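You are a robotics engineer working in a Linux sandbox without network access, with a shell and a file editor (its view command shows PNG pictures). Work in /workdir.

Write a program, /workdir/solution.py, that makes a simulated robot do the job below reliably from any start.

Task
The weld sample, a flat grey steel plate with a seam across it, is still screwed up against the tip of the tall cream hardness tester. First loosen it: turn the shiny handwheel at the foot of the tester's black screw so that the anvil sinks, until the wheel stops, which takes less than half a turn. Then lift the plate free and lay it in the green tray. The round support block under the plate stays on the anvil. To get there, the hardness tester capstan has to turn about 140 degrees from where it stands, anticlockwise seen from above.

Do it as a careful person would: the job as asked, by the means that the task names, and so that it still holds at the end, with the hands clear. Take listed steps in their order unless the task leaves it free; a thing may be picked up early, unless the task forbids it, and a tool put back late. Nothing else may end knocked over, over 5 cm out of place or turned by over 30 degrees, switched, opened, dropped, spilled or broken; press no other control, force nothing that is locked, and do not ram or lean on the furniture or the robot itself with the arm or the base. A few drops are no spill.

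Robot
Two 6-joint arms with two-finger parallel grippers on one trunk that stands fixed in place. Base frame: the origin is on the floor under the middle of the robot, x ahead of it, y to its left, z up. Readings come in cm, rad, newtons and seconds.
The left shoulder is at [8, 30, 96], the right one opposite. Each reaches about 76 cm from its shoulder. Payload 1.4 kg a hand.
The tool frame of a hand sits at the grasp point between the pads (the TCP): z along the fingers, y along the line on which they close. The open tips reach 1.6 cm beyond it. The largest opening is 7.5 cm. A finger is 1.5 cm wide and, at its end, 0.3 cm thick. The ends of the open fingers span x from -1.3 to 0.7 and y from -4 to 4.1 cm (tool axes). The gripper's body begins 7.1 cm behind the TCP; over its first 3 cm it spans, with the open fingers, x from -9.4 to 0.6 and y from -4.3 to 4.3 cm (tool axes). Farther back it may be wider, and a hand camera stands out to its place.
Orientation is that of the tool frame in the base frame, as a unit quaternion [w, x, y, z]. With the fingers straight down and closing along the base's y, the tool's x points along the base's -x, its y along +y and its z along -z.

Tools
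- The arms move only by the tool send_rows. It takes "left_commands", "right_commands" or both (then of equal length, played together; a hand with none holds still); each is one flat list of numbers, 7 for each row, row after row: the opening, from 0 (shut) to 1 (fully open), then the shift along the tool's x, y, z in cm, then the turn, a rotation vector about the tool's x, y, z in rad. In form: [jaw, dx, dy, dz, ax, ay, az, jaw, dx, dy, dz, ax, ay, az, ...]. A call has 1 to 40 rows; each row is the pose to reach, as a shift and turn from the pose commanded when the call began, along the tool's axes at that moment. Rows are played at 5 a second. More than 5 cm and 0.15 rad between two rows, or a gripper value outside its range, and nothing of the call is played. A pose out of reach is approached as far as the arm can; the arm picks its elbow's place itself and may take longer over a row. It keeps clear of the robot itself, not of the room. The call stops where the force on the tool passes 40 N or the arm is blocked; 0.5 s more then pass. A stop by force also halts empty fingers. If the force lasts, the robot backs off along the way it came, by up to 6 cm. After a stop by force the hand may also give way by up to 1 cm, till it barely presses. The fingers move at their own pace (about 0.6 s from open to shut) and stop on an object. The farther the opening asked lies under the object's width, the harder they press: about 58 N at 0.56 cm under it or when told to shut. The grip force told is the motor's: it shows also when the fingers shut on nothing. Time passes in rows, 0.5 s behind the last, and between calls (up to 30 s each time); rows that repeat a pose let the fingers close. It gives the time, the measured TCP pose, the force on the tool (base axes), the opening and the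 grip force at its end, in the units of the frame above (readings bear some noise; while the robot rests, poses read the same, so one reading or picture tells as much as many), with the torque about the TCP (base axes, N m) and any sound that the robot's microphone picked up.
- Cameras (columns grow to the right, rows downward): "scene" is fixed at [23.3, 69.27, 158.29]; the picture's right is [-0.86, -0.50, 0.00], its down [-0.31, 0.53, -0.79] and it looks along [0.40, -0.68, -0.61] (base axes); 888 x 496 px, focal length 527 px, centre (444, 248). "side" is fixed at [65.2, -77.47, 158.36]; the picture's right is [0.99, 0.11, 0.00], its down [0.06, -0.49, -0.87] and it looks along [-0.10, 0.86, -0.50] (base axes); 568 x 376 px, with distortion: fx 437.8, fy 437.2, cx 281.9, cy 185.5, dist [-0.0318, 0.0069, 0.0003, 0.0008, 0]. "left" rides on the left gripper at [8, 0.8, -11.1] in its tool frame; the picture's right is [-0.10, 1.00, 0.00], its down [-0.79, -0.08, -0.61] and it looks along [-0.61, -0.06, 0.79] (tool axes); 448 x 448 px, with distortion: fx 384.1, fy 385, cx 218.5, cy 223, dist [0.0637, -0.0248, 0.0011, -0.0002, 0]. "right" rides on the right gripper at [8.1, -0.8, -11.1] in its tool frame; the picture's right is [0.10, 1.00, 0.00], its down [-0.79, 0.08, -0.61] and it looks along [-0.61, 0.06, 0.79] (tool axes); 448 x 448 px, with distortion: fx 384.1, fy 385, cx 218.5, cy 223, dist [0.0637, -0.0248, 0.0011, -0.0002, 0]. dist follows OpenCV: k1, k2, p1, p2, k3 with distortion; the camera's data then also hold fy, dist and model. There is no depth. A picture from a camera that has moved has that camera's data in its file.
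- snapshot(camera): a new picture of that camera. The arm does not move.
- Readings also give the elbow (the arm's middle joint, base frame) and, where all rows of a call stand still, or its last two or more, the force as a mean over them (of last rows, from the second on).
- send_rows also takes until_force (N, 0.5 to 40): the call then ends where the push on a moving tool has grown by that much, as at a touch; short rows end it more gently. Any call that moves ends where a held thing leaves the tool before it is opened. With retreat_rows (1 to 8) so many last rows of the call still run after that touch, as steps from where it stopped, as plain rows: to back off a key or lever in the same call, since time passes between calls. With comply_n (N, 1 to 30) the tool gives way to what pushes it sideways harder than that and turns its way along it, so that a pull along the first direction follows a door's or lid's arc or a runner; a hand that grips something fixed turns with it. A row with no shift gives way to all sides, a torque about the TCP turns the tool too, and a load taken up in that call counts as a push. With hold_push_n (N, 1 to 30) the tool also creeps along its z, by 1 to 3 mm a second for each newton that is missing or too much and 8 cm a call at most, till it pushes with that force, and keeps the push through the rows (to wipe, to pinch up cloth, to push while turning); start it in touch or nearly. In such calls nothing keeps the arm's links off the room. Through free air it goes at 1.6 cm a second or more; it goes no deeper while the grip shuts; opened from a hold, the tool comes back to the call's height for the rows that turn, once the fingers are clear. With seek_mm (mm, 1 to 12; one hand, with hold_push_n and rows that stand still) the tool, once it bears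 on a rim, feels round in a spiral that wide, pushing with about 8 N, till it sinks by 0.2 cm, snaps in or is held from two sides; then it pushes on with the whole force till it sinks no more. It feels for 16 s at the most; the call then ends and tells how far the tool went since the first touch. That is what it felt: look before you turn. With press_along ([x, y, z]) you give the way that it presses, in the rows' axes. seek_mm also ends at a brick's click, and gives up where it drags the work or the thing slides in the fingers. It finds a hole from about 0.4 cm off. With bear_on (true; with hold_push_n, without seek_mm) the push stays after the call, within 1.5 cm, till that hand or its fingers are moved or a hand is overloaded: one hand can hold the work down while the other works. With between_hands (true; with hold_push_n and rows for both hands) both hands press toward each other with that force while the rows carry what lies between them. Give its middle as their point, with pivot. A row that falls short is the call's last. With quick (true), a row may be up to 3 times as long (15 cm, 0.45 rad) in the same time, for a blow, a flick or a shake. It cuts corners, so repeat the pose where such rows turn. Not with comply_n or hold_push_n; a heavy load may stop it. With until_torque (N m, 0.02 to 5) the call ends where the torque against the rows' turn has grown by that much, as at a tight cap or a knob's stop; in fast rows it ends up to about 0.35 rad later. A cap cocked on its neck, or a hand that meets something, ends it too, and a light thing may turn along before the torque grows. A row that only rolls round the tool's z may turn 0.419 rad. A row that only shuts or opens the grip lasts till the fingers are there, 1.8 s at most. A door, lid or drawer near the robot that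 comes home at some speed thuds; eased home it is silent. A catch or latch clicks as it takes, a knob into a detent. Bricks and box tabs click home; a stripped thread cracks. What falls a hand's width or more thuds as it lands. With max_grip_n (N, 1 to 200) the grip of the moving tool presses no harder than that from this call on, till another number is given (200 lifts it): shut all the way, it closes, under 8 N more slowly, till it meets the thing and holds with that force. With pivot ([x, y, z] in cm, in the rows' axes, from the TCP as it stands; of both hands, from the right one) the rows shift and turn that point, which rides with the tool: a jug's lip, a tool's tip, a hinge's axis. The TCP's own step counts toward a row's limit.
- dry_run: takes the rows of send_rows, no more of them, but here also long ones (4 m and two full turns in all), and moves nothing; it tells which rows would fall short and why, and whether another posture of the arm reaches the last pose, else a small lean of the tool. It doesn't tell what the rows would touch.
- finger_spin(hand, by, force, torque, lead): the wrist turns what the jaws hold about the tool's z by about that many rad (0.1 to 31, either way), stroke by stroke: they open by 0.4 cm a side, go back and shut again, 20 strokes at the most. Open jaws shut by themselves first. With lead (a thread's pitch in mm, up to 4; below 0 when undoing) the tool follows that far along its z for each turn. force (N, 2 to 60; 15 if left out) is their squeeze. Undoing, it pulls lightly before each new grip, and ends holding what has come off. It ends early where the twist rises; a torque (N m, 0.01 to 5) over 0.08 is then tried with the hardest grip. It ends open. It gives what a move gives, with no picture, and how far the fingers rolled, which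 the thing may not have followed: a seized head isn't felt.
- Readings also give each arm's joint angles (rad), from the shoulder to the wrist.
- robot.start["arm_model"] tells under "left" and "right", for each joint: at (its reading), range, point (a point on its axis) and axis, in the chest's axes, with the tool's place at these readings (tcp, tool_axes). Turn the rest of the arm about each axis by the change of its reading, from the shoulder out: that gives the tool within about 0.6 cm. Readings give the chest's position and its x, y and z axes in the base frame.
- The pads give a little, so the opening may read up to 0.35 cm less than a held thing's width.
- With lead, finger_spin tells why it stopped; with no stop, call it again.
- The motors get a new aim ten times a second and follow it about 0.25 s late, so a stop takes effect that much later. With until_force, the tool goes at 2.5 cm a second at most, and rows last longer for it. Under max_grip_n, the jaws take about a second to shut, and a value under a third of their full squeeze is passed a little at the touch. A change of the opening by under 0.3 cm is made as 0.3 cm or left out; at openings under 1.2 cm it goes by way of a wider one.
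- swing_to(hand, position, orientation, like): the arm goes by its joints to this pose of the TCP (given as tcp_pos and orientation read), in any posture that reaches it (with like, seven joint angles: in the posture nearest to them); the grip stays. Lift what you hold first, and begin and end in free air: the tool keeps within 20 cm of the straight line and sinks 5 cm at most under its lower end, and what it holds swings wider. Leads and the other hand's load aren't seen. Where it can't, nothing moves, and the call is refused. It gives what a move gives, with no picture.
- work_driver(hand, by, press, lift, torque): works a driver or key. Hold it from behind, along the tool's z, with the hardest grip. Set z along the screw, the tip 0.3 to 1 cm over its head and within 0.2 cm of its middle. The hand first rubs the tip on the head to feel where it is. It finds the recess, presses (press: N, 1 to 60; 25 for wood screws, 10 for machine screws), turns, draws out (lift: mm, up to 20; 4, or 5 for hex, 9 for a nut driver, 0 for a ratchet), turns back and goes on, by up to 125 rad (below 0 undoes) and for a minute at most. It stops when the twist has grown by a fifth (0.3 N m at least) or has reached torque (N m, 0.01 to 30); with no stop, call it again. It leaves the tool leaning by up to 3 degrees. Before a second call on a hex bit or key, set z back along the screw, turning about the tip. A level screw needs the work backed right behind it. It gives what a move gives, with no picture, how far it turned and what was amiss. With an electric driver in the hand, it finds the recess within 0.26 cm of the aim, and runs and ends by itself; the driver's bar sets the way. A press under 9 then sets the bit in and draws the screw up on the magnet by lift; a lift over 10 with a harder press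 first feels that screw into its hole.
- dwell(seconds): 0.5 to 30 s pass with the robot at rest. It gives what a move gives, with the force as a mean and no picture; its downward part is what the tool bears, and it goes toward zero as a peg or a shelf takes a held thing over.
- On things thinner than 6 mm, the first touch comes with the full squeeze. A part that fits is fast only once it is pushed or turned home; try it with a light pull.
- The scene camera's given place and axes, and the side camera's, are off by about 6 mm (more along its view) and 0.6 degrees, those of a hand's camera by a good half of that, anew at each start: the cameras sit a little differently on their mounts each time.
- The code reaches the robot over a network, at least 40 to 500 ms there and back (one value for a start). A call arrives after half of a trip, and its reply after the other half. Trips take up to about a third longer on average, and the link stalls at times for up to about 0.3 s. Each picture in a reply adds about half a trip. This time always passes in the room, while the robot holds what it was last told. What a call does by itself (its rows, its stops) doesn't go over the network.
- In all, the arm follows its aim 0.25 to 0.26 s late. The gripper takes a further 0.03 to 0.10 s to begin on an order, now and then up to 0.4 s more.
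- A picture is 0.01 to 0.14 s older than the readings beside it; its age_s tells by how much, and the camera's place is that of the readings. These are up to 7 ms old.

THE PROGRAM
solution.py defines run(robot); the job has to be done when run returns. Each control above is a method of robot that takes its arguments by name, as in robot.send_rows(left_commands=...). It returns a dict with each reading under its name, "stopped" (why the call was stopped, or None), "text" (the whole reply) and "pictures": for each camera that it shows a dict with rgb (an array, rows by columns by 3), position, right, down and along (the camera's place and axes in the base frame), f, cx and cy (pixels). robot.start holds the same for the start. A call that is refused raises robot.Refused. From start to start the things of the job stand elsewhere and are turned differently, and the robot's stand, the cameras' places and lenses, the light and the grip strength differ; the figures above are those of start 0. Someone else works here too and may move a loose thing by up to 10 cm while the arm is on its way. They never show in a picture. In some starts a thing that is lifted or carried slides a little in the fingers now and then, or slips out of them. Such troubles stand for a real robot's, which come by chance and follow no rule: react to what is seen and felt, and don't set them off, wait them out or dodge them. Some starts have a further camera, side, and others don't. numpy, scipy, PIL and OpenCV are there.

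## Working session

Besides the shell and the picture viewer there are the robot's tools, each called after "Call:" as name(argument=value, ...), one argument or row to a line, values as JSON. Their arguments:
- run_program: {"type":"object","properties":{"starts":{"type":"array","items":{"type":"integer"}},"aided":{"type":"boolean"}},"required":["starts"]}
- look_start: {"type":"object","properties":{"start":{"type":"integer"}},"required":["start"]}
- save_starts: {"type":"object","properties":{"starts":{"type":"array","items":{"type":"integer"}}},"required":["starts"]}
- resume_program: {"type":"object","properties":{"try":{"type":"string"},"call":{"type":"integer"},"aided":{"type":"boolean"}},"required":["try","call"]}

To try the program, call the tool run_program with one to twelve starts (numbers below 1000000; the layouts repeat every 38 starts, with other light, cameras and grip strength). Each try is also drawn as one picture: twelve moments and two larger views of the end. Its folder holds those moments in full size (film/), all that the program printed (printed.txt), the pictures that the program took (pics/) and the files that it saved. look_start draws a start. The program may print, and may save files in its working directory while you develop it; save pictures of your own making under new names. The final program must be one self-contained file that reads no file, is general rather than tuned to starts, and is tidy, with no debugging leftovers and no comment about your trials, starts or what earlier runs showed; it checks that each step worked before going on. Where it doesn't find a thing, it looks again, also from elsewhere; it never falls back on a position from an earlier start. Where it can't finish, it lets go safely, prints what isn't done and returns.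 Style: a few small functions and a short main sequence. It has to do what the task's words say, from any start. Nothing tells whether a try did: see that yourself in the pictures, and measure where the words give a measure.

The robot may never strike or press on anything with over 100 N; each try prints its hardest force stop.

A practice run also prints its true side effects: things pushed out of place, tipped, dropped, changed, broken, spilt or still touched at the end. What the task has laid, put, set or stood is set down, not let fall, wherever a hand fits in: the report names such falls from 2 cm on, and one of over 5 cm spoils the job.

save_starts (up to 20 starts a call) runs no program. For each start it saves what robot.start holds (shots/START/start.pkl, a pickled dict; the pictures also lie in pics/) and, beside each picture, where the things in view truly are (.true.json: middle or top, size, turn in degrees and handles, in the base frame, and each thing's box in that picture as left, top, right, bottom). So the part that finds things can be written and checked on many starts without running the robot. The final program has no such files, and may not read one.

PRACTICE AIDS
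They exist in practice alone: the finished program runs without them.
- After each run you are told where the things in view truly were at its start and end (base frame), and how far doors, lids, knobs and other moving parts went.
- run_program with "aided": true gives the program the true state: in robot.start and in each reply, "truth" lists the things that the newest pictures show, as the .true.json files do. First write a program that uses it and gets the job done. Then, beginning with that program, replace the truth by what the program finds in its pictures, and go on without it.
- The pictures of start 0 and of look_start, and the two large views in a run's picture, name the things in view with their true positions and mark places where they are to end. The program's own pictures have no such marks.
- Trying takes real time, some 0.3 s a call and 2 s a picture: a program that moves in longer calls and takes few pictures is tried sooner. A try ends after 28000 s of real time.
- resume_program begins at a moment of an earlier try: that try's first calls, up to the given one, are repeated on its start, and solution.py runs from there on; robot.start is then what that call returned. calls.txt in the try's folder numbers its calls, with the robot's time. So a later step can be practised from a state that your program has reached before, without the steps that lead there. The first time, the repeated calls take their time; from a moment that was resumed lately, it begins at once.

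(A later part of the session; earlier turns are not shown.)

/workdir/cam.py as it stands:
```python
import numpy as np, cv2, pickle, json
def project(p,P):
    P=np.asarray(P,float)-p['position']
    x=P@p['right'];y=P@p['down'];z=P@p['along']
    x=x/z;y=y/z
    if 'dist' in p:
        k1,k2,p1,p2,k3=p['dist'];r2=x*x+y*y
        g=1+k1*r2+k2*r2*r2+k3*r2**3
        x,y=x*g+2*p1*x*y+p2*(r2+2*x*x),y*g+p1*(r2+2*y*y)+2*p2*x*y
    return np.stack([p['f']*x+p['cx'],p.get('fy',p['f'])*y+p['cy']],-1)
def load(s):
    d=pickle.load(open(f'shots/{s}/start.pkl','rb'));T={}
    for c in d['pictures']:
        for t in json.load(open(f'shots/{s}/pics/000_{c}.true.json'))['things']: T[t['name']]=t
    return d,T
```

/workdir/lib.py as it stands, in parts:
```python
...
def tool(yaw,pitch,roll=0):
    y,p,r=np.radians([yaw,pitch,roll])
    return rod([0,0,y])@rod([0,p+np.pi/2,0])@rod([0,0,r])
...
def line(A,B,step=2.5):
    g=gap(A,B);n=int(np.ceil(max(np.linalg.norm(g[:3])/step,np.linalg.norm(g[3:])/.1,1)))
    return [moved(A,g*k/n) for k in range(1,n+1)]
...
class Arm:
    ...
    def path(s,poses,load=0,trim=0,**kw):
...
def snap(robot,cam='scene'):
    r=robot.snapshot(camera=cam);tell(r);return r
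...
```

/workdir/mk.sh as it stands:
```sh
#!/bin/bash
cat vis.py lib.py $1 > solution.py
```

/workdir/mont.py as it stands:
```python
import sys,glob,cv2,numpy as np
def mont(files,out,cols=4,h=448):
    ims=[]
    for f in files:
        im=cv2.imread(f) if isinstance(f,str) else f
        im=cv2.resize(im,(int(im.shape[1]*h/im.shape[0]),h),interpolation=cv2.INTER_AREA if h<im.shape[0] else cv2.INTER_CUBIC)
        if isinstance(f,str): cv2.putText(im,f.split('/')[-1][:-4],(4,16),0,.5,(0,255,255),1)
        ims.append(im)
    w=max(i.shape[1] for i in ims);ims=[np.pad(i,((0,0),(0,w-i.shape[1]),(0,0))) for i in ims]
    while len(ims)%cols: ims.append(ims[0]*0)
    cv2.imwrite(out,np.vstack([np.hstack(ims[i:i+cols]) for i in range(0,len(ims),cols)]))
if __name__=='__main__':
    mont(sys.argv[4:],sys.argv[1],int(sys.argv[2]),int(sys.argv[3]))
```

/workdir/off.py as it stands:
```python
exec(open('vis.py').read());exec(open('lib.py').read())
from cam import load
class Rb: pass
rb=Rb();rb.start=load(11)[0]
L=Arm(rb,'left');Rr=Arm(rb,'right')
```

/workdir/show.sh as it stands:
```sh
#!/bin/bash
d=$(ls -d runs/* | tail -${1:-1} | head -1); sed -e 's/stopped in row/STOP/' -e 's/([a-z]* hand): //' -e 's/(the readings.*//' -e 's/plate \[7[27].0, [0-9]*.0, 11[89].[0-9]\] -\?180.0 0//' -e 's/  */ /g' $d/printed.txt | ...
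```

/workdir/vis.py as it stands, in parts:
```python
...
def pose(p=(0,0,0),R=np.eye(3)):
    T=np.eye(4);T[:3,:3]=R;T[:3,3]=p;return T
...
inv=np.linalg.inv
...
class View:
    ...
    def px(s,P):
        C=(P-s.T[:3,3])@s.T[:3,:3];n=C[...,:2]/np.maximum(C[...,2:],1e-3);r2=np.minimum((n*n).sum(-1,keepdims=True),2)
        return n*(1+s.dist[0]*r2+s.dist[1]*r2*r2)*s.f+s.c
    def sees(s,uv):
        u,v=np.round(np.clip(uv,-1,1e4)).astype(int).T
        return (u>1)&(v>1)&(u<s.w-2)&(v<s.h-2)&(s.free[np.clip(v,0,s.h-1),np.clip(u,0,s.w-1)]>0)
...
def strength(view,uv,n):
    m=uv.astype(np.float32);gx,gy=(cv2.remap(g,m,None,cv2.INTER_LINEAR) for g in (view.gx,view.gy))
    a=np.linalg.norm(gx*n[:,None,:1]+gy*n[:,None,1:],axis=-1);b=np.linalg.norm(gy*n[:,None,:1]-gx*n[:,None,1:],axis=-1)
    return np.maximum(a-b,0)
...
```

View /workdir/v/a.png

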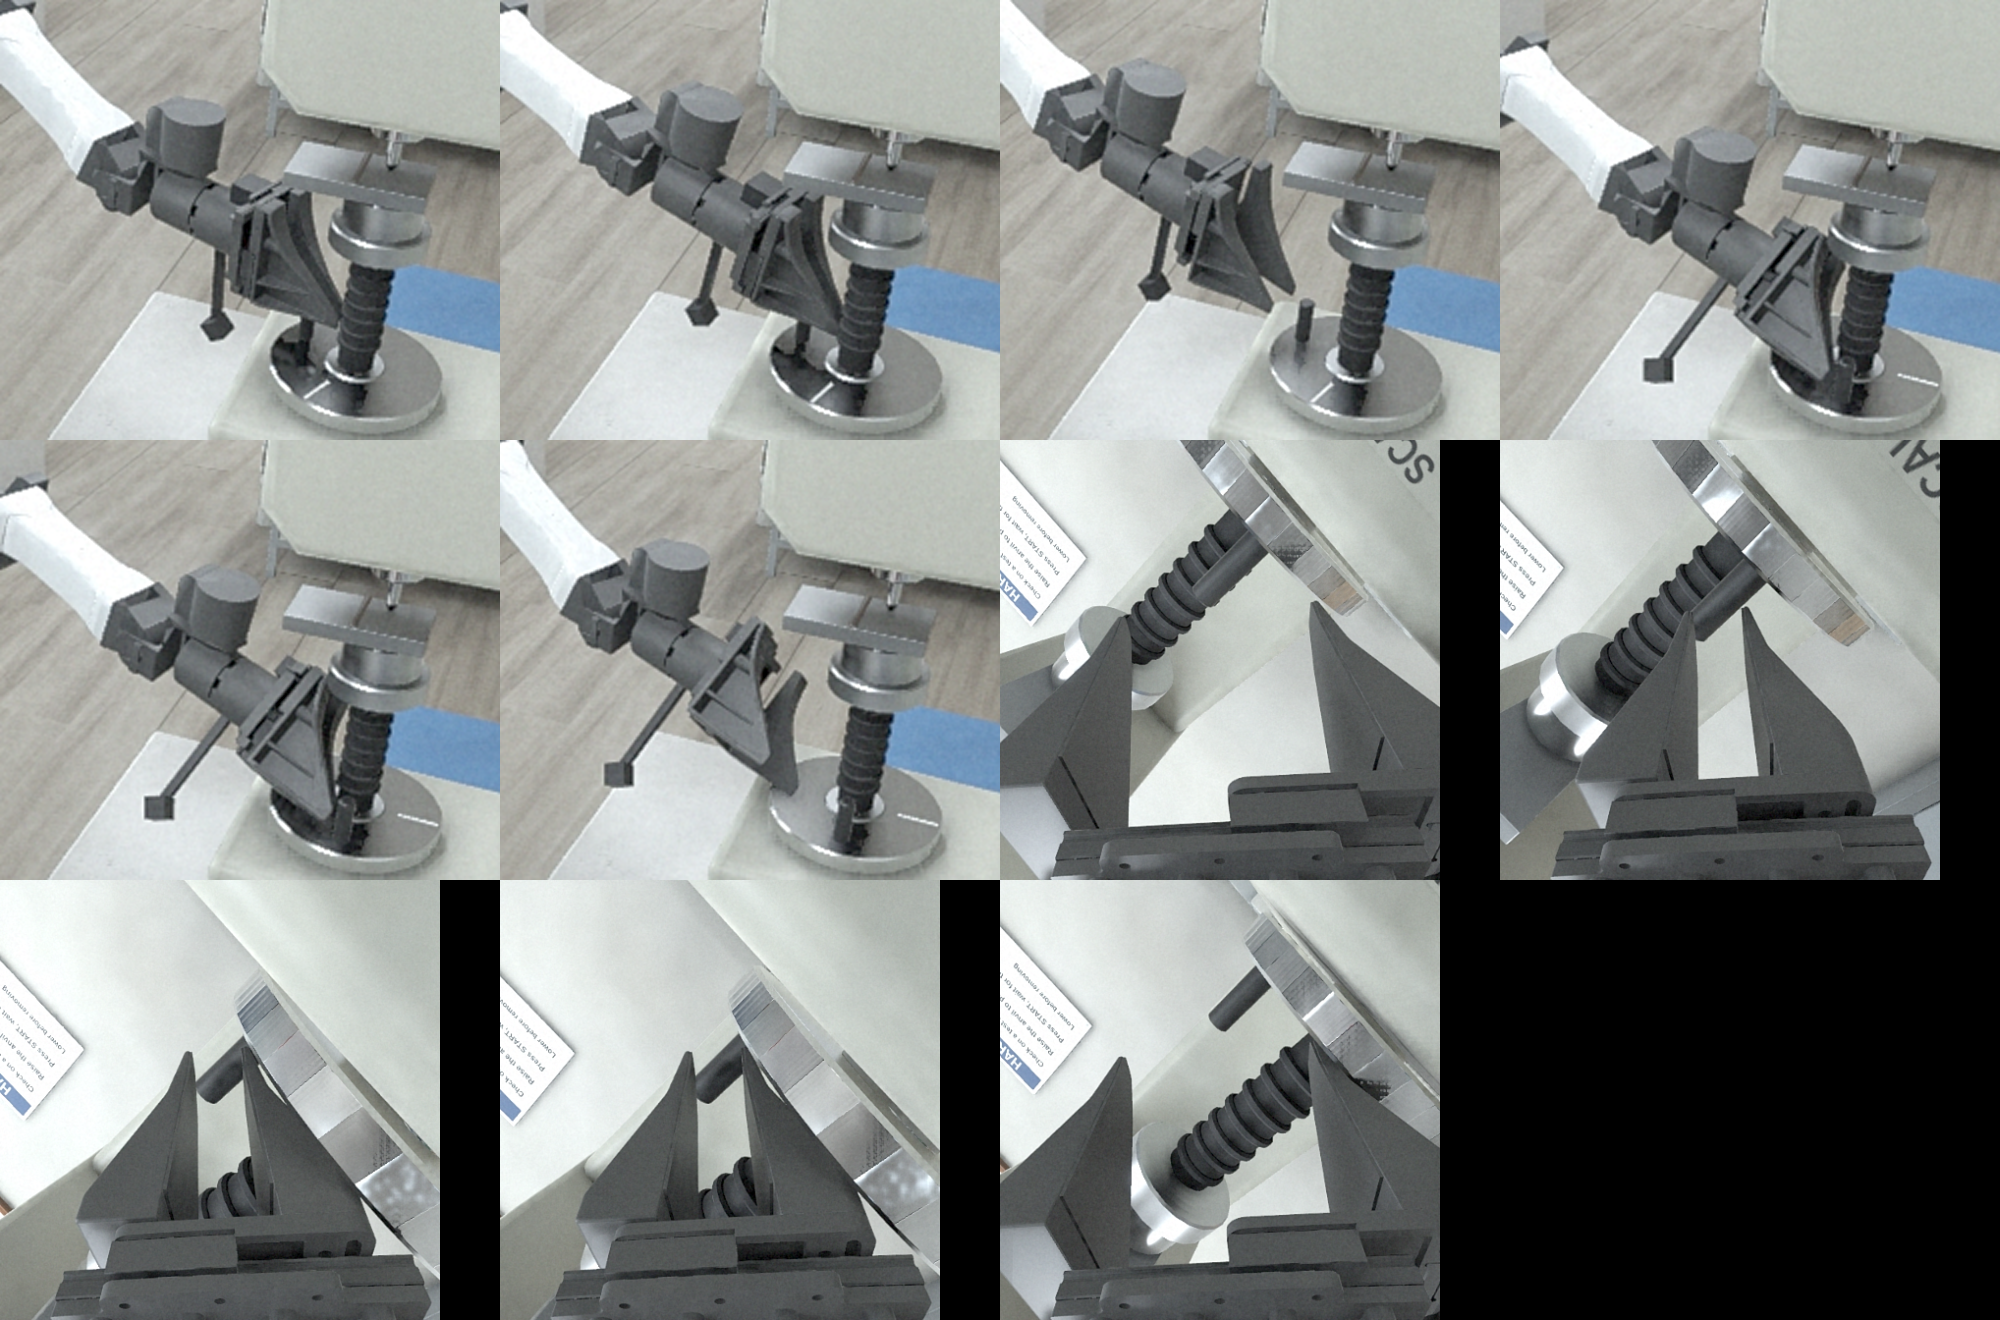

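```bash
cd /workdir
cat > t7.py <<'E'
exec(open('off.py').read())
for s in range(20):
    d,T=load(s);piv=np.array(T['hardness tester capstan']['pivot']);o=[]
    for c in ('scene','side'):
        v=View(d['pictures'][c]);xs=np.arange(-40,-14,.25);sc=[]
        for x in xs:
            P=np.c_[np.full(60,piv[0]+x),piv[1]+np.linspace(-45,15,60),np.full(60,86)];uv=v.px(P);t=v.px(P+[0,.1,0])-uv
            n=np.c_[-t[:,1],t[:,0]]/np.linalg.norm(t,axis=1,keepdims=True);ok=v.sees(uv)
            sc.append(np.minimum(strength(v,uv[:,None],n)[ok,0],.6).sum()/.6/60)
        sc=np.array(sc);pk=[i for i in range(1,len(sc)-1) if sc[i]>=sc[i-1] and sc[i]>sc[i+1] and sc[i]>.12]
        o.append(' '.join('%.1f:%.2f'%(xs[i],sc[i]) for i in pk))
    print(s,piv[0],' | '.join(o))
E
python3 t7.py
```

```text
0 79.2 -39.0:0.14 -37.2:0.17 -36.0:0.22 -32.8:0.14 -30.8:0.21 -29.2:0.21 -28.0:0.37 -27.0:0.34 -25.0:0.14 -24.0:0.12 -22.8:0.14 -20.0:0.20 -19.5:0.22 -18.8:0.17 -15.0:0.23 | -39.5:0.38 -38.8:0.15 -38.0:0.16 -36.5:0.16 -35.2:0.24 -34.8:0.23 -33.5:0.28 -32.8:0.25 -31.8:0.18 -30.0:0.80 -27.8:0.77 -26.0:0.17 -24.2:0.12 -14.8:0.16
1 74.2 -37.8:0.12 -36.0:0.29 -34.8:0.22 -32.8:0.47 -32.2:0.38 -31.2:0.46 -29.5:0.50 -28.2:0.50 -27.8:0.45 -27.2:0.28 -26.2:0.15 -25.2:0.21 -24.8:0.19 -18.5:0.13 -16.5:0.28 -15.5:0.22 | -38.2:0.20 -35.8:0.14 -33.8:0.29 -32.2:0.32 -29.0:0.94 -25.5:0.15 -25.0:0.14
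2 74.2 -37.5:0.31 -36.5:0.17 -35.5:0.13 -34.5:0.22 -32.5:0.51 -31.0:0.67 -29.2:0.52 -26.0:0.20 -15.0:0.24 | -38.0:0.38 -37.2:0.60 -36.5:0.46 -31.5:0.29 -30.5:0.32 -28.8:0.71 -26.0:0.39 -20.5:0.24
3 74.2 -35.8:0.23 -34.5:0.14 -32.5:0.73 -29.5:0.82 -27.2:0.68 -26.5:0.53 -24.2:0.23 -22.5:0.14 -21.8:0.14 -20.8:0.14 -20.0:0.13 -16.2:0.17 -15.5:0.19 | -39.5:0.16 -38.5:0.13 -36.8:0.59 -34.5:0.28 -33.2:0.33 -32.5:0.27 -31.2:0.22 -30.5:0.21 -29.8:0.20 -29.0:0.18 -27.5:0.81 -26.5:0.34 -24.0:0.13 -22.5:0.20 -21.2:0.18
4 74.2 -38.5:0.46 -36.2:0.30 -35.5:0.25 -34.8:0.21 -32.8:0.17 -32.2:0.16 -31.2:0.27 -30.2:0.16 -28.8:0.83 -16.2:0.16 -15.2:0.14 | -39.2:0.46 -36.2:0.20 -34.5:0.25 -32.2:0.26 -31.5:0.20 -30.5:0.18 -30.0:0.19 -28.8:0.91 -27.0:0.18 -26.5:0.17 -25.8:0.18 -15.8:0.20 -14.5:0.21
5 79.2 -39.2:0.57 -37.2:0.20 -35.5:0.19 -34.5:0.20 -33.0:0.16 -32.0:0.14 -31.0:0.15 -29.0:0.84 -28.0:0.88 -17.5:0.31 -15.5:0.29 -14.8:0.30 | -38.0:0.33 -36.0:0.22 -35.2:0.21 -34.2:0.21 -33.2:0.28 -31.2:0.41 -29.5:0.57 -27.5:0.21 -26.8:0.27 -22.2:0.20 -17.8:0.28 -16.5:0.19
6 74.2 -36.8:0.13 -35.2:0.12 -33.5:0.28 -32.5:0.18 -31.5:0.21 -29.5:0.54 -28.8:0.51 -28.0:0.27 -25.8:0.16 | -38.2:0.37 -35.0:0.12 -32.5:0.21 -30.5:0.57 -28.0:0.18 -25.8:0.39
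7 74.2 -39.5:0.21 -38.0:0.16 -37.0:0.24 -34.0:0.13 -32.5:0.24 -31.5:0.15 -30.5:0.38 -29.8:0.50 -28.2:0.48 -27.8:0.16 -21.0:0.28 | -39.8:0.23 -38.2:0.17 -34.0:0.16 -31.2:0.44 -30.2:0.44 -28.2:0.92 -24.8:0.14 -24.0:0.15
8 74.2 -38.8:0.78 -38.0:0.28 -34.5:0.53 -33.5:0.24 -31.2:0.24 -29.5:0.61 -27.8:0.64 -26.5:0.38 -25.8:0.46 -24.8:0.20 -23.5:0.26 -18.0:0.20 | -37.8:0.15 -36.5:0.16 -34.5:0.14 -33.8:0.18 -32.0:0.19 -31.0:0.36 -29.0:0.29 -27.8:0.84 -15.2:0.19
9 79.2 -39.2:0.24 -38.5:0.26 -37.5:0.18 -36.0:0.16 -34.5:0.18 -32.2:0.18 -27.5:0.88 | -38.2:0.17 -37.5:0.21 -34.5:0.21 -32.5:0.16 -30.0:0.32 -28.8:0.48 -28.0:0.52 -26.8:0.15 -24.5:0.32 -23.0:0.17 -19.2:0.20
10 74.2 -37.8:0.48 -34.2:0.20 -33.8:0.18 -32.8:0.17 -31.5:0.19 -30.5:0.12 -29.8:0.15 -28.0:0.54 -26.8:0.34 -25.8:0.31 -24.0:0.23 -20.2:0.22 -19.8:0.23 -15.5:0.18 -14.5:0.17 | -37.2:0.15 -35.8:0.21 -33.5:0.36 -31.8:0.17 -30.8:0.24 -29.8:0.35 -27.8:0.55 -26.0:0.21 -23.8:0.14 -22.5:0.15 -17.5:0.28 -16.8:0.25 -15.0:0.30
11 74.2 -37.8:0.15 -36.5:0.21 -34.0:0.15 -31.8:0.20 -31.0:0.25 -30.0:0.20 -28.5:0.95 -25.2:0.18 -24.5:0.17 -16.2:0.21 -15.8:0.28 | -37.8:0.26 -37.2:0.28 -35.5:0.28 -32.5:0.60 -30.8:0.58 -28.8:0.42 -27.8:0.41 -25.8:0.32 -24.8:0.37 -23.8:0.31 -22.8:0.26
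12 79.2 -38.5:0.14 -35.0:0.18 -32.2:0.21 -30.2:0.49 -29.2:0.78 -28.0:0.76 -27.5:0.63 -26.2:0.20 -25.5:0.25 -22.5:0.23 | -37.8:0.24 -35.5:0.24 -34.8:0.27 -33.5:0.16 -31.5:0.49 -30.2:0.32 -29.5:0.42 -28.2:0.89 -24.8:0.24 -22.5:0.13
13 79.2 -36.2:0.13 -33.5:0.16 -31.5:0.20 -31.0:0.20 -29.2:0.19 -28.2:0.19 -27.2:0.53 -26.2:0.53 -20.8:0.23 -19.5:0.21 -16.0:0.18 | -39.8:0.20 -38.0:0.24 -37.2:0.17 -35.8:0.61 -35.0:0.65 -33.0:0.13 -29.8:0.27 -28.0:0.96
14 79.2 -39.2:0.13 -38.0:0.32 -35.5:0.40 -33.0:0.36 -31.0:0.40 -30.0:0.27 -29.0:0.44 -28.5:0.54 -27.0:0.56 -24.2:0.24 -15.2:0.17 -14.8:0.18 | -39.8:0.24 -39.0:0.18 -37.0:0.31 -35.0:0.24 -31.0:0.21 -28.5:0.78 -27.2:0.18 -26.8:0.19 -25.8:0.14 -25.2:0.13 -22.8:0.17
15 79.2 -38.5:0.17 -36.8:0.18 -35.8:0.18 -34.0:0.16 -33.0:0.14 -32.2:0.15 -30.8:0.20 -29.0:0.88 -28.2:0.62 -23.5:0.13 | -39.8:0.18 -38.8:0.25 -36.8:0.13 -33.8:0.24 -32.2:0.56 -30.2:0.63 -28.2:0.49 -27.0:0.33 -24.5:0.22 -15.2:0.19
16 74.2 -39.5:0.12 -38.8:0.17 -37.2:0.12 -36.0:0.40 -33.8:0.45 -30.5:0.29 -29.5:0.57 -28.2:0.52 -27.5:0.34 -25.0:0.17 | -39.5:0.15 -39.0:0.19 -37.0:0.70 -36.5:0.68 -33.8:0.18 -30.8:0.20 -29.8:0.20 -27.8:0.70 -25.5:0.13 -24.5:0.23 -19.8:0.20
17 79.2 -39.2:0.21 -38.5:0.21 -36.2:0.16 -34.2:0.17 -33.0:0.15 -31.2:0.29 -29.0:0.66 -28.2:0.64 -27.5:0.29 -26.5:0.24 -25.5:0.18 -21.8:0.13 | -39.5:0.22 -36.5:0.13 -35.2:0.15 -34.0:0.19 -32.5:0.22 -31.5:0.16 -29.2:0.60 -28.2:0.63 -26.5:0.22 -25.8:0.20 -22.8:0.15 -22.0:0.16
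18 74.2 -38.2:0.21 -35.2:0.27 -33.0:0.28 -32.2:0.17 -28.5:0.40 -27.5:0.61 -26.2:0.73 -23.2:0.16 | -38.0:0.14 -34.5:0.33 -32.0:0.33 -28.8:0.84 -27.5:0.22 -23.5:0.13 -23.0:0.13
19 74.2 -38.0:0.41 -37.0:0.13 -35.2:0.24 -34.8:0.24 -34.2:0.24 -29.5:0.18 -28.8:0.45 -27.5:0.18 -25.2:0.15 -23.0:0.24 -22.0:0.19 -18.5:0.16 | -35.5:0.35 -33.5:0.30 -32.5:0.30 -30.2:0.23 -28.8:0.48 -27.0:0.23 -25.5:0.20 -25.0:0.20 -24.5:0.19 -20.8:0.15 -19.8:0.30 -17.5:0.14 -16.5:0.21 -15.5:0.20
```

```bash
cd /workdir && cat > t8.py <<'E'
exec(open('off.py').read())
LG=pickle.load(open('runs/009_start11/log.pkl','rb'))
ims=[]
for k in (2,3):
    tag,h,r,vT,T,read,w=LG[k];v=View(r['pictures'][h],True);v.T=inv(read)@v.T
    im=cv2.resize((255*(v.rgb[...,::-1]/255.)**.6).astype('uint8'),None,fx=2,fy=2,interpolation=cv2.INTER_CUBIC)
    for z in np.arange(-9,2.1,1):
        for y in np.arange(-8,8.1,1):
            u=v.px(np.array([.6,y,z]))*2;cv2.circle(im,tuple(u.astype(int)),2,(0,0,255) if y==0 or z==0 else (0,255,255),-1)
    ims.append(im);print(w)
cv2.imwrite('v/a.png',np.hstack(ims))
E
python3 t8.py
```

```text
7.49
1.98
```

View /workdir/v/a.png

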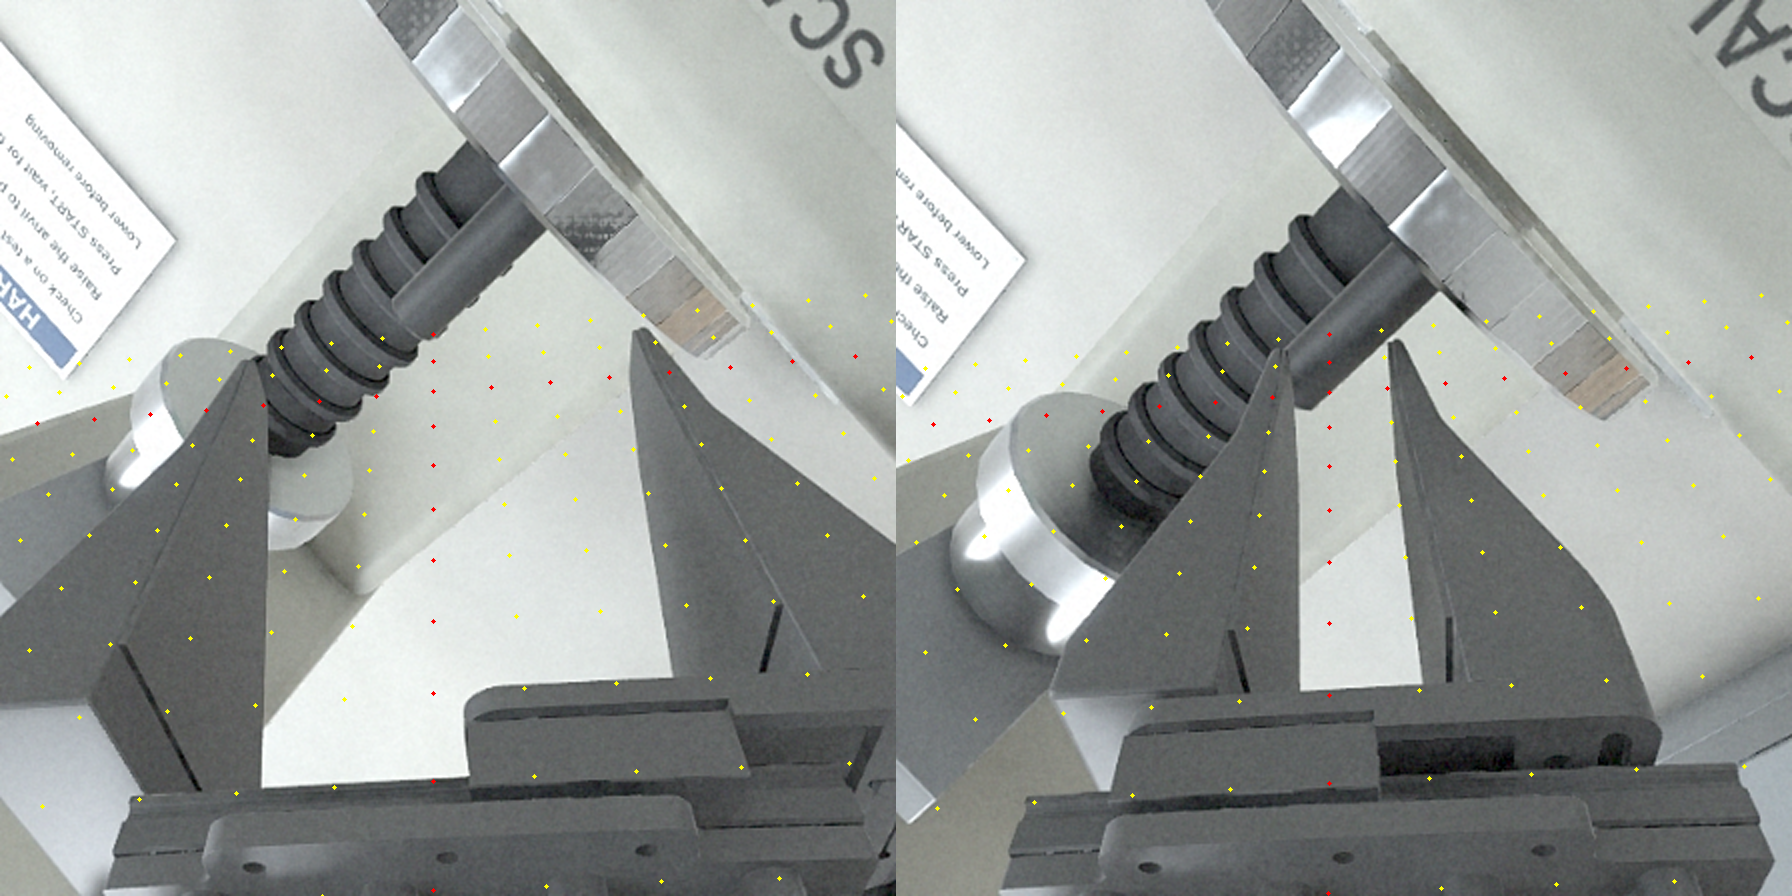

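```bash
cd /workdir
python3 - <<'E' > model.txt
import pickle
d=pickle.load(open('/workdir/shots/11/start.pkl','rb'));print('MODEL=',repr(d['arm_model']))
E
head -c 300 model.txt; cat model.txt > e7.py; cat >> e7.py <<'E'
def run(robot):
    L=Arm(robot,'left',MODEL);L.jaw=0;L.err=np.r_[.76,.06,-2.45,np.radians([4.65,2.32,-.18])]
    L.com=np.array([0,0,2.3]);g=L.T
    H=pose((50,5,122),tool(-10,-10));up=lambda z,T=H:pose((0,0,z))@T
    P=[g]*3+line(g,pose((-12,0,0))@g,1.2)+line(pose((-12,0,0))@g,H,1.2)
    L.path(P,[3,6]+[8.1]*(len(P)-2))
    def back():
        if L.r['stopped']: L.path(line(L.T,up(-4),2)+line(up(-4),H,1),8.1)
    back()
    for name,P in [('5 rows 1cm',[up(z) for z in (1,2,3,2,1)]),('3 rows .5',[up(z) for z in (.5,0,-.5)]),('4 rows .2',[up(z) for z in (-.3,-.1,.1,.3)]),('1 row',[H]),('move+still',[up(2),up(2),up(2),up(2),up(2)]),('still',[up(2)]*3)]:
        print(name);L.path(P,8.1);back()
    print('dwell',robot.dwell(seconds=1)['stopped'])
    for p,w in ((50,8.1),(65,8.1),(80,8.1)):
        print('pitch',p);A=pose((48,10,112),tool(-20,p));L.path(line(L.T,A,2)+[A]*5,w);snap(robot)
E
./mk.sh e7.py
```

```text
MODEL= {'left': {'at': [-0.00506, 0.46548, 0.0, 1.62944, 1.03899, 1.57586, -0.00454], 'range': [[-2.58309, 3.01942], [-1.53589, 2.05949], [0.0, 0.0], [0.03491, 3.05433], [-1.53589, 1.53589], [0.03491, 3.10669], [-2.05949, 2.05949]], 'point': [[6.0, 30.0, -4.09], [8.0, 30.01, 0.0], [8.0, 30.01, 0.0],
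```

Call:
resume_program(
  try="008_start11",
  call=45,
  aided=true,
)

```text
start 11: the program ran to its end; ended at 108 s after 21 calls; force stops 0; side effects: weld sample is still touched; picture: runs/010_start11/film.png
truly, at the start (base frame, cm): hardness tester capstan middle [74.1, 5.1, 100.2], turned to 140.4 degrees (shut 0.0, open 1260.0); weld sample middle [72.0, 5.0, 119.2], turned -180.0 degrees; tested tray inside top [55.1, -22.4, 86.4], turned 91.0 degrees; tested tray middle [55.1, -22.4, 89.0], turned 91.0 degrees; spring plunger middle [61.5, -34.0, 87.8], turned -90.0 degrees; blue plunger pin middle [61.5, -34.0, 90.4], slid to -0.0 (shut 0.0, open 1.8); spring plunger middle [61.5, -41.0, 87.8], turned -90.0 degrees; red plunger pin middle [61.5, -41.0, 90.4], slid to -0.0 (shut 0.0, open 1.8); spring plunger middle [61.5, -48.0, 87.8], turned -90.0 degrees; hardness test block middle [70.0, -15.0, 87.5], turned -90.0 degrees; hardness test block middle [78.5, -15.0, 87.5], turned -90.0 degrees; spring tester power button middle [78.4, -42.8, 107.5], slid to -0.0 (shut 0.0, open 0.3)
truly, at the end (base frame, cm): hardness tester capstan middle [74.1, 5.1, 100.2], turned to 149.0 degrees (shut 0.0, open 1260.0); weld sample middle [45.5, 10.6, 124.6], turned 124.0 degrees; tested tray inside top [55.1, -22.4, 86.4], turned 91.0 degrees; tested tray middle [55.1, -22.4, 89.0], turned 91.0 degrees; hardness tester power button middle [64.6, 10.0, 134.7], slid to -0.0 (shut 0.0, open 0.3); spring plunger middle [61.5, -34.0, 87.8], turned -90.0 degrees; blue plunger pin middle [61.5, -34.0, 90.4], slid to -0.0 (shut 0.0, open 1.8); hardness tester start button middle [64.6, 1.5, 135.2], slid to -0.0 (shut 0.0, open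 0.3); spring plunger middle [61.5, -41.0, 87.8], turned -90.0 degrees; red plunger pin middle [61.5, -41.0, 90.4], slid to -0.0 (shut 0.0, open 1.8); spring plunger middle [61.5, -48.0, 87.8], turned -90.0 degrees; hardness tester indenter middle [74.2, 5.0, 122.4], slid to -0.0 (shut 0.0, open 0.6); hardness test block middle [74.2, 5.0, 116.9], turned -180.0 degrees; hardness test block middle [70.0, -15.0, 87.5], turned -90.0 degrees; hardness tester anvil middle [74.2, 5.0, 108.3], slid to 0.41 (shut 0.0, open 3.5); hardness test block middle [78.5, -15.0, 87.5], turned -90.0 degrees
truly, parts that move: hardness tester capstan turns from 0 (shut) to 1260 (open) degrees: 140.4 at the start, 123.9 to 149.3 on the way, 149 at the end; blue plunger pin slides from 0 (shut) to 18 (open) mm: -0 at the start, -0 to -0 on the way, -0 at the end; red plunger pin slides from 0 (shut) to 18 (open) mm: -0 at the start, -0 to -0 on the way, -0 at the end; spring tester power button slides from 0 (shut) to 3 (open) mm: -0 at the start, -0 to -0 on the way, -0 at the end; hardness tester anvil slides from 0 (shut) to 35 (open) mm: 3.9 at the start, 3.4 to 4.1 on the way, 4.1 at the end; hardness tester power button slides from 0 (shut) to 3 (open) mm: -0 at the start, -0 to -0 on the way, -0 at the end; hardness tester indenter slides from 0 (shut) to 6 (open) mm: -0 at the start, -0 to -0 on the way, -0 at the end; hardness tester start button slides from 0 (shut) to 3 (open) mm: -0 at the start, -0 to -0 on the way, -0 at the end
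lb 1.76 stopped in row 8 (left hand): the arm was blocked; the commanded pose is now the meas 
4 rows .2
t=79.0 l6 p [ 49.     5.69 123.45] [-10.1 -12.6  -1.1] e [-1.    0.69  1.15] lag 8.7 15 F [-0.1 -0.2 -6.3] w 5.97 51.2 elb 1.77 stopped in row 6 (left hand): the arm was blocked; the commanded pose is now the meas 
t=81.8 l8 p [ 50.17   4.93 121.99] [-10.  -10.8  -1.1] e [ 0.17 -0.07 -0.01] lag 9.1 15 F [ 1.4 -0.3 -4.8] w 5.97 50.4 elb 1.75 stopped in row 8 (left hand): the arm was blocked; the commanded pose is now the meas 
1 row
t=83.6 l3 p [ 49.56   5.35 121.84] [ -9.6 -10.6   0.1] e [-0.44  0.35 -0.16] lag 10.2 17 F [ 1.1  0.6 -5. ] w 5.97 50.8 elb 1.77 stopped in row 3 (left hand): the arm was blocked; the commanded pose is now the meas 
t=86.1 l7 p [ 50.04   5.03 122.03] [ -9.7 -11.3  -1.2] e [0.04 0.03 0.03] lag 9.1 15 F [ 1.3  0.2 -5.4] w 5.97 50.5 elb 1.76 stopped in row 7 (left hand): the arm was blocked; the commanded pose is now the meas 
move+still
t=88.7 l7 p [ 49.66   5.12 123.35] [-10.6  -9.7   0.2] e [-0.34  0.12 -0.65] lag 9.6 17 F [ 1.3  0.8 -6.8] w 5.97 51.1 elb 1.69 stopped in row 7 (left hand): the arm was blocked; the commanded pose is now the meas 
t=91.7 l9 p [ 50.15   5.08 122.32] [ -9.5 -11.6  -1. ] e [0.15 0.08 0.32] lag 8.8 15 F [ 0.6  0.1 -5.9] w 5.97 49.8 elb 1.75 stopped in row 9 (left hand): the arm was blocked; the commanded pose is now the meas 
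still
t=93.9 l5 p [ 49.8    5.05 123.3 ] [-10.3  -9.8   0.5] e [-0.2   0.05 -0.7 ] lag 9.8 17 F [-0.1  0.5 -5.8] w 5.97 50.0 elb 1.68 stopped in row 5 (left hand): the arm was blocked; the commanded pose is now the meas 
t=96.8 l9 p [ 49.99   5.05 122.33] [ -9.4 -11.7  -1.8] e [-0.01  0.05  0.33] lag 9.1 15 F [ 0.9  0.1 -5.7] w 5.97 49.8 elb 1.75 stopped in row 9 (left hand): the arm was blocked; the commanded pose is now the meas 
dwell None
pitch 50
t=102.8 l18 p [ 48.38   9.9  118.2 ] [-24.   36.   -4.9] e [ 0.38 -0.1   6.2 ] lag 2.1 4 F [ -3.4   0.5 -10.4] w 5.89 46.7 elb 0.67  
    truth wheel 149.0 plate [47.7, 9.2, 117.4] 121.0 81 blk [74.2, 5.0]
pitch 65
t=104.3 l12 p [ 47.69  10.01 123.09] [-26.5  29.5  -7. ] e [-0.31  0.01 11.09] lag 8.8 27 F [-2.5  1.4 -8.5] w 5.89 45.9 elb 0.34  
    truth wheel 149.0 plate [47.3, 9.4, 121.2] 125.0 76 blk [74.2, 5.0]
pitch 80
t=107.4 l18 p [ 45.86  11.19 125.48] [-28.8  26.6  -9.6] e [-2.14  1.19 13.48] lag 12.4 45 F [ -2.2   1.4 -12. ] w 5.89 46.4 elb 0.40  
    truth wheel 149.0 plate [45.5, 10.5, 124.5] 124.0 72 blk [74.2, 5.0]
```

```bash
cd /workdir && ./show.sh | head -12 | cut -c1-150; python3 mont.py v/a.png 4 300 runs/010_start11/film/0[4-9]*.png runs/010_start11/film/1*.png
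```

```text
t=63.9 l20 p [ 50.44 4.7 116.03] [-10. -0.4 4.9] e [ 0.44 -0.3 -5.97] lag 15.2 27 F [ 2.4 -0.2 -4.8] w 5.97 50.8 elb 1.77 STOP 20 the arm was blocked;
t=66.6 l8 p [ 49.37 5.56 122.47] [ -9.8 -12.3 -1.1] e [-0.63 0.56 0.47] lag 9.4 15 F [ 0.3 -1.4 -4.8] w 5.97 51.1 elb 1.78 STOP 8 the arm was blocked;
5 rows 1cm
t=69.0 l6 p [ 49.41 5.44 123.3 ] [ -9.5 -10.9 -0.7] e [-0.59 0.44 0.3 ] lag 9.1 17 F [ 0.2 0.5 -5.6] w 5.97 50.7 elb 1.72 STOP 6 the arm was blocked; 
t=71.8 l8 p [ 50.15 5. 122.14] [ -9.7 -11.2 -1.1] e [0.15 0. 0.14] lag 9.0 15 F [ 0.8 -0.4 -6. ] w 5.97 50.5 elb 1.75 STOP 8 the arm was blocked; the 
3 rows .5
t=73.9 l5 p [ 49.39 5.43 122.69] [ -9.9 -12.3 -1. ] e [-0.61 0.43 1.19] lag 8.1 15 F [ 2. -1. -4.8] w 5.97 51.0 elb 1.77 STOP 5 the arm was blocked; t
t=76.7 l8 p [ 50.31 4.82 121.13] [ -9.7 -10. -0.5] e [ 0.31 -0.18 -0.87] lag 10.0 17 F [ 0.9 1.2 -5.8] w 5.97 51.0 elb 1.76 STOP 8 the arm was blocked
4 rows .2
t=79.0 l6 p [ 49. 5.69 123.45] [-10.1 -12.6 -1.1] e [-1. 0.69 1.15] lag 8.7 15 F [-0.1 -0.2 -6.3] w 5.97 51.2 elb 1.77 STOP 6 the arm was blocked; the
t=81.8 l8 p [ 50.17 4.93 121.99] [-10. -10.8 -1.1] e [ 0.17 -0.07 -0.01] lag 9.1 15 F [ 1.4 -0.3 -4.8] w 5.97 50.4 elb 1.75 STOP 8 the arm was blocked
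1 row
```

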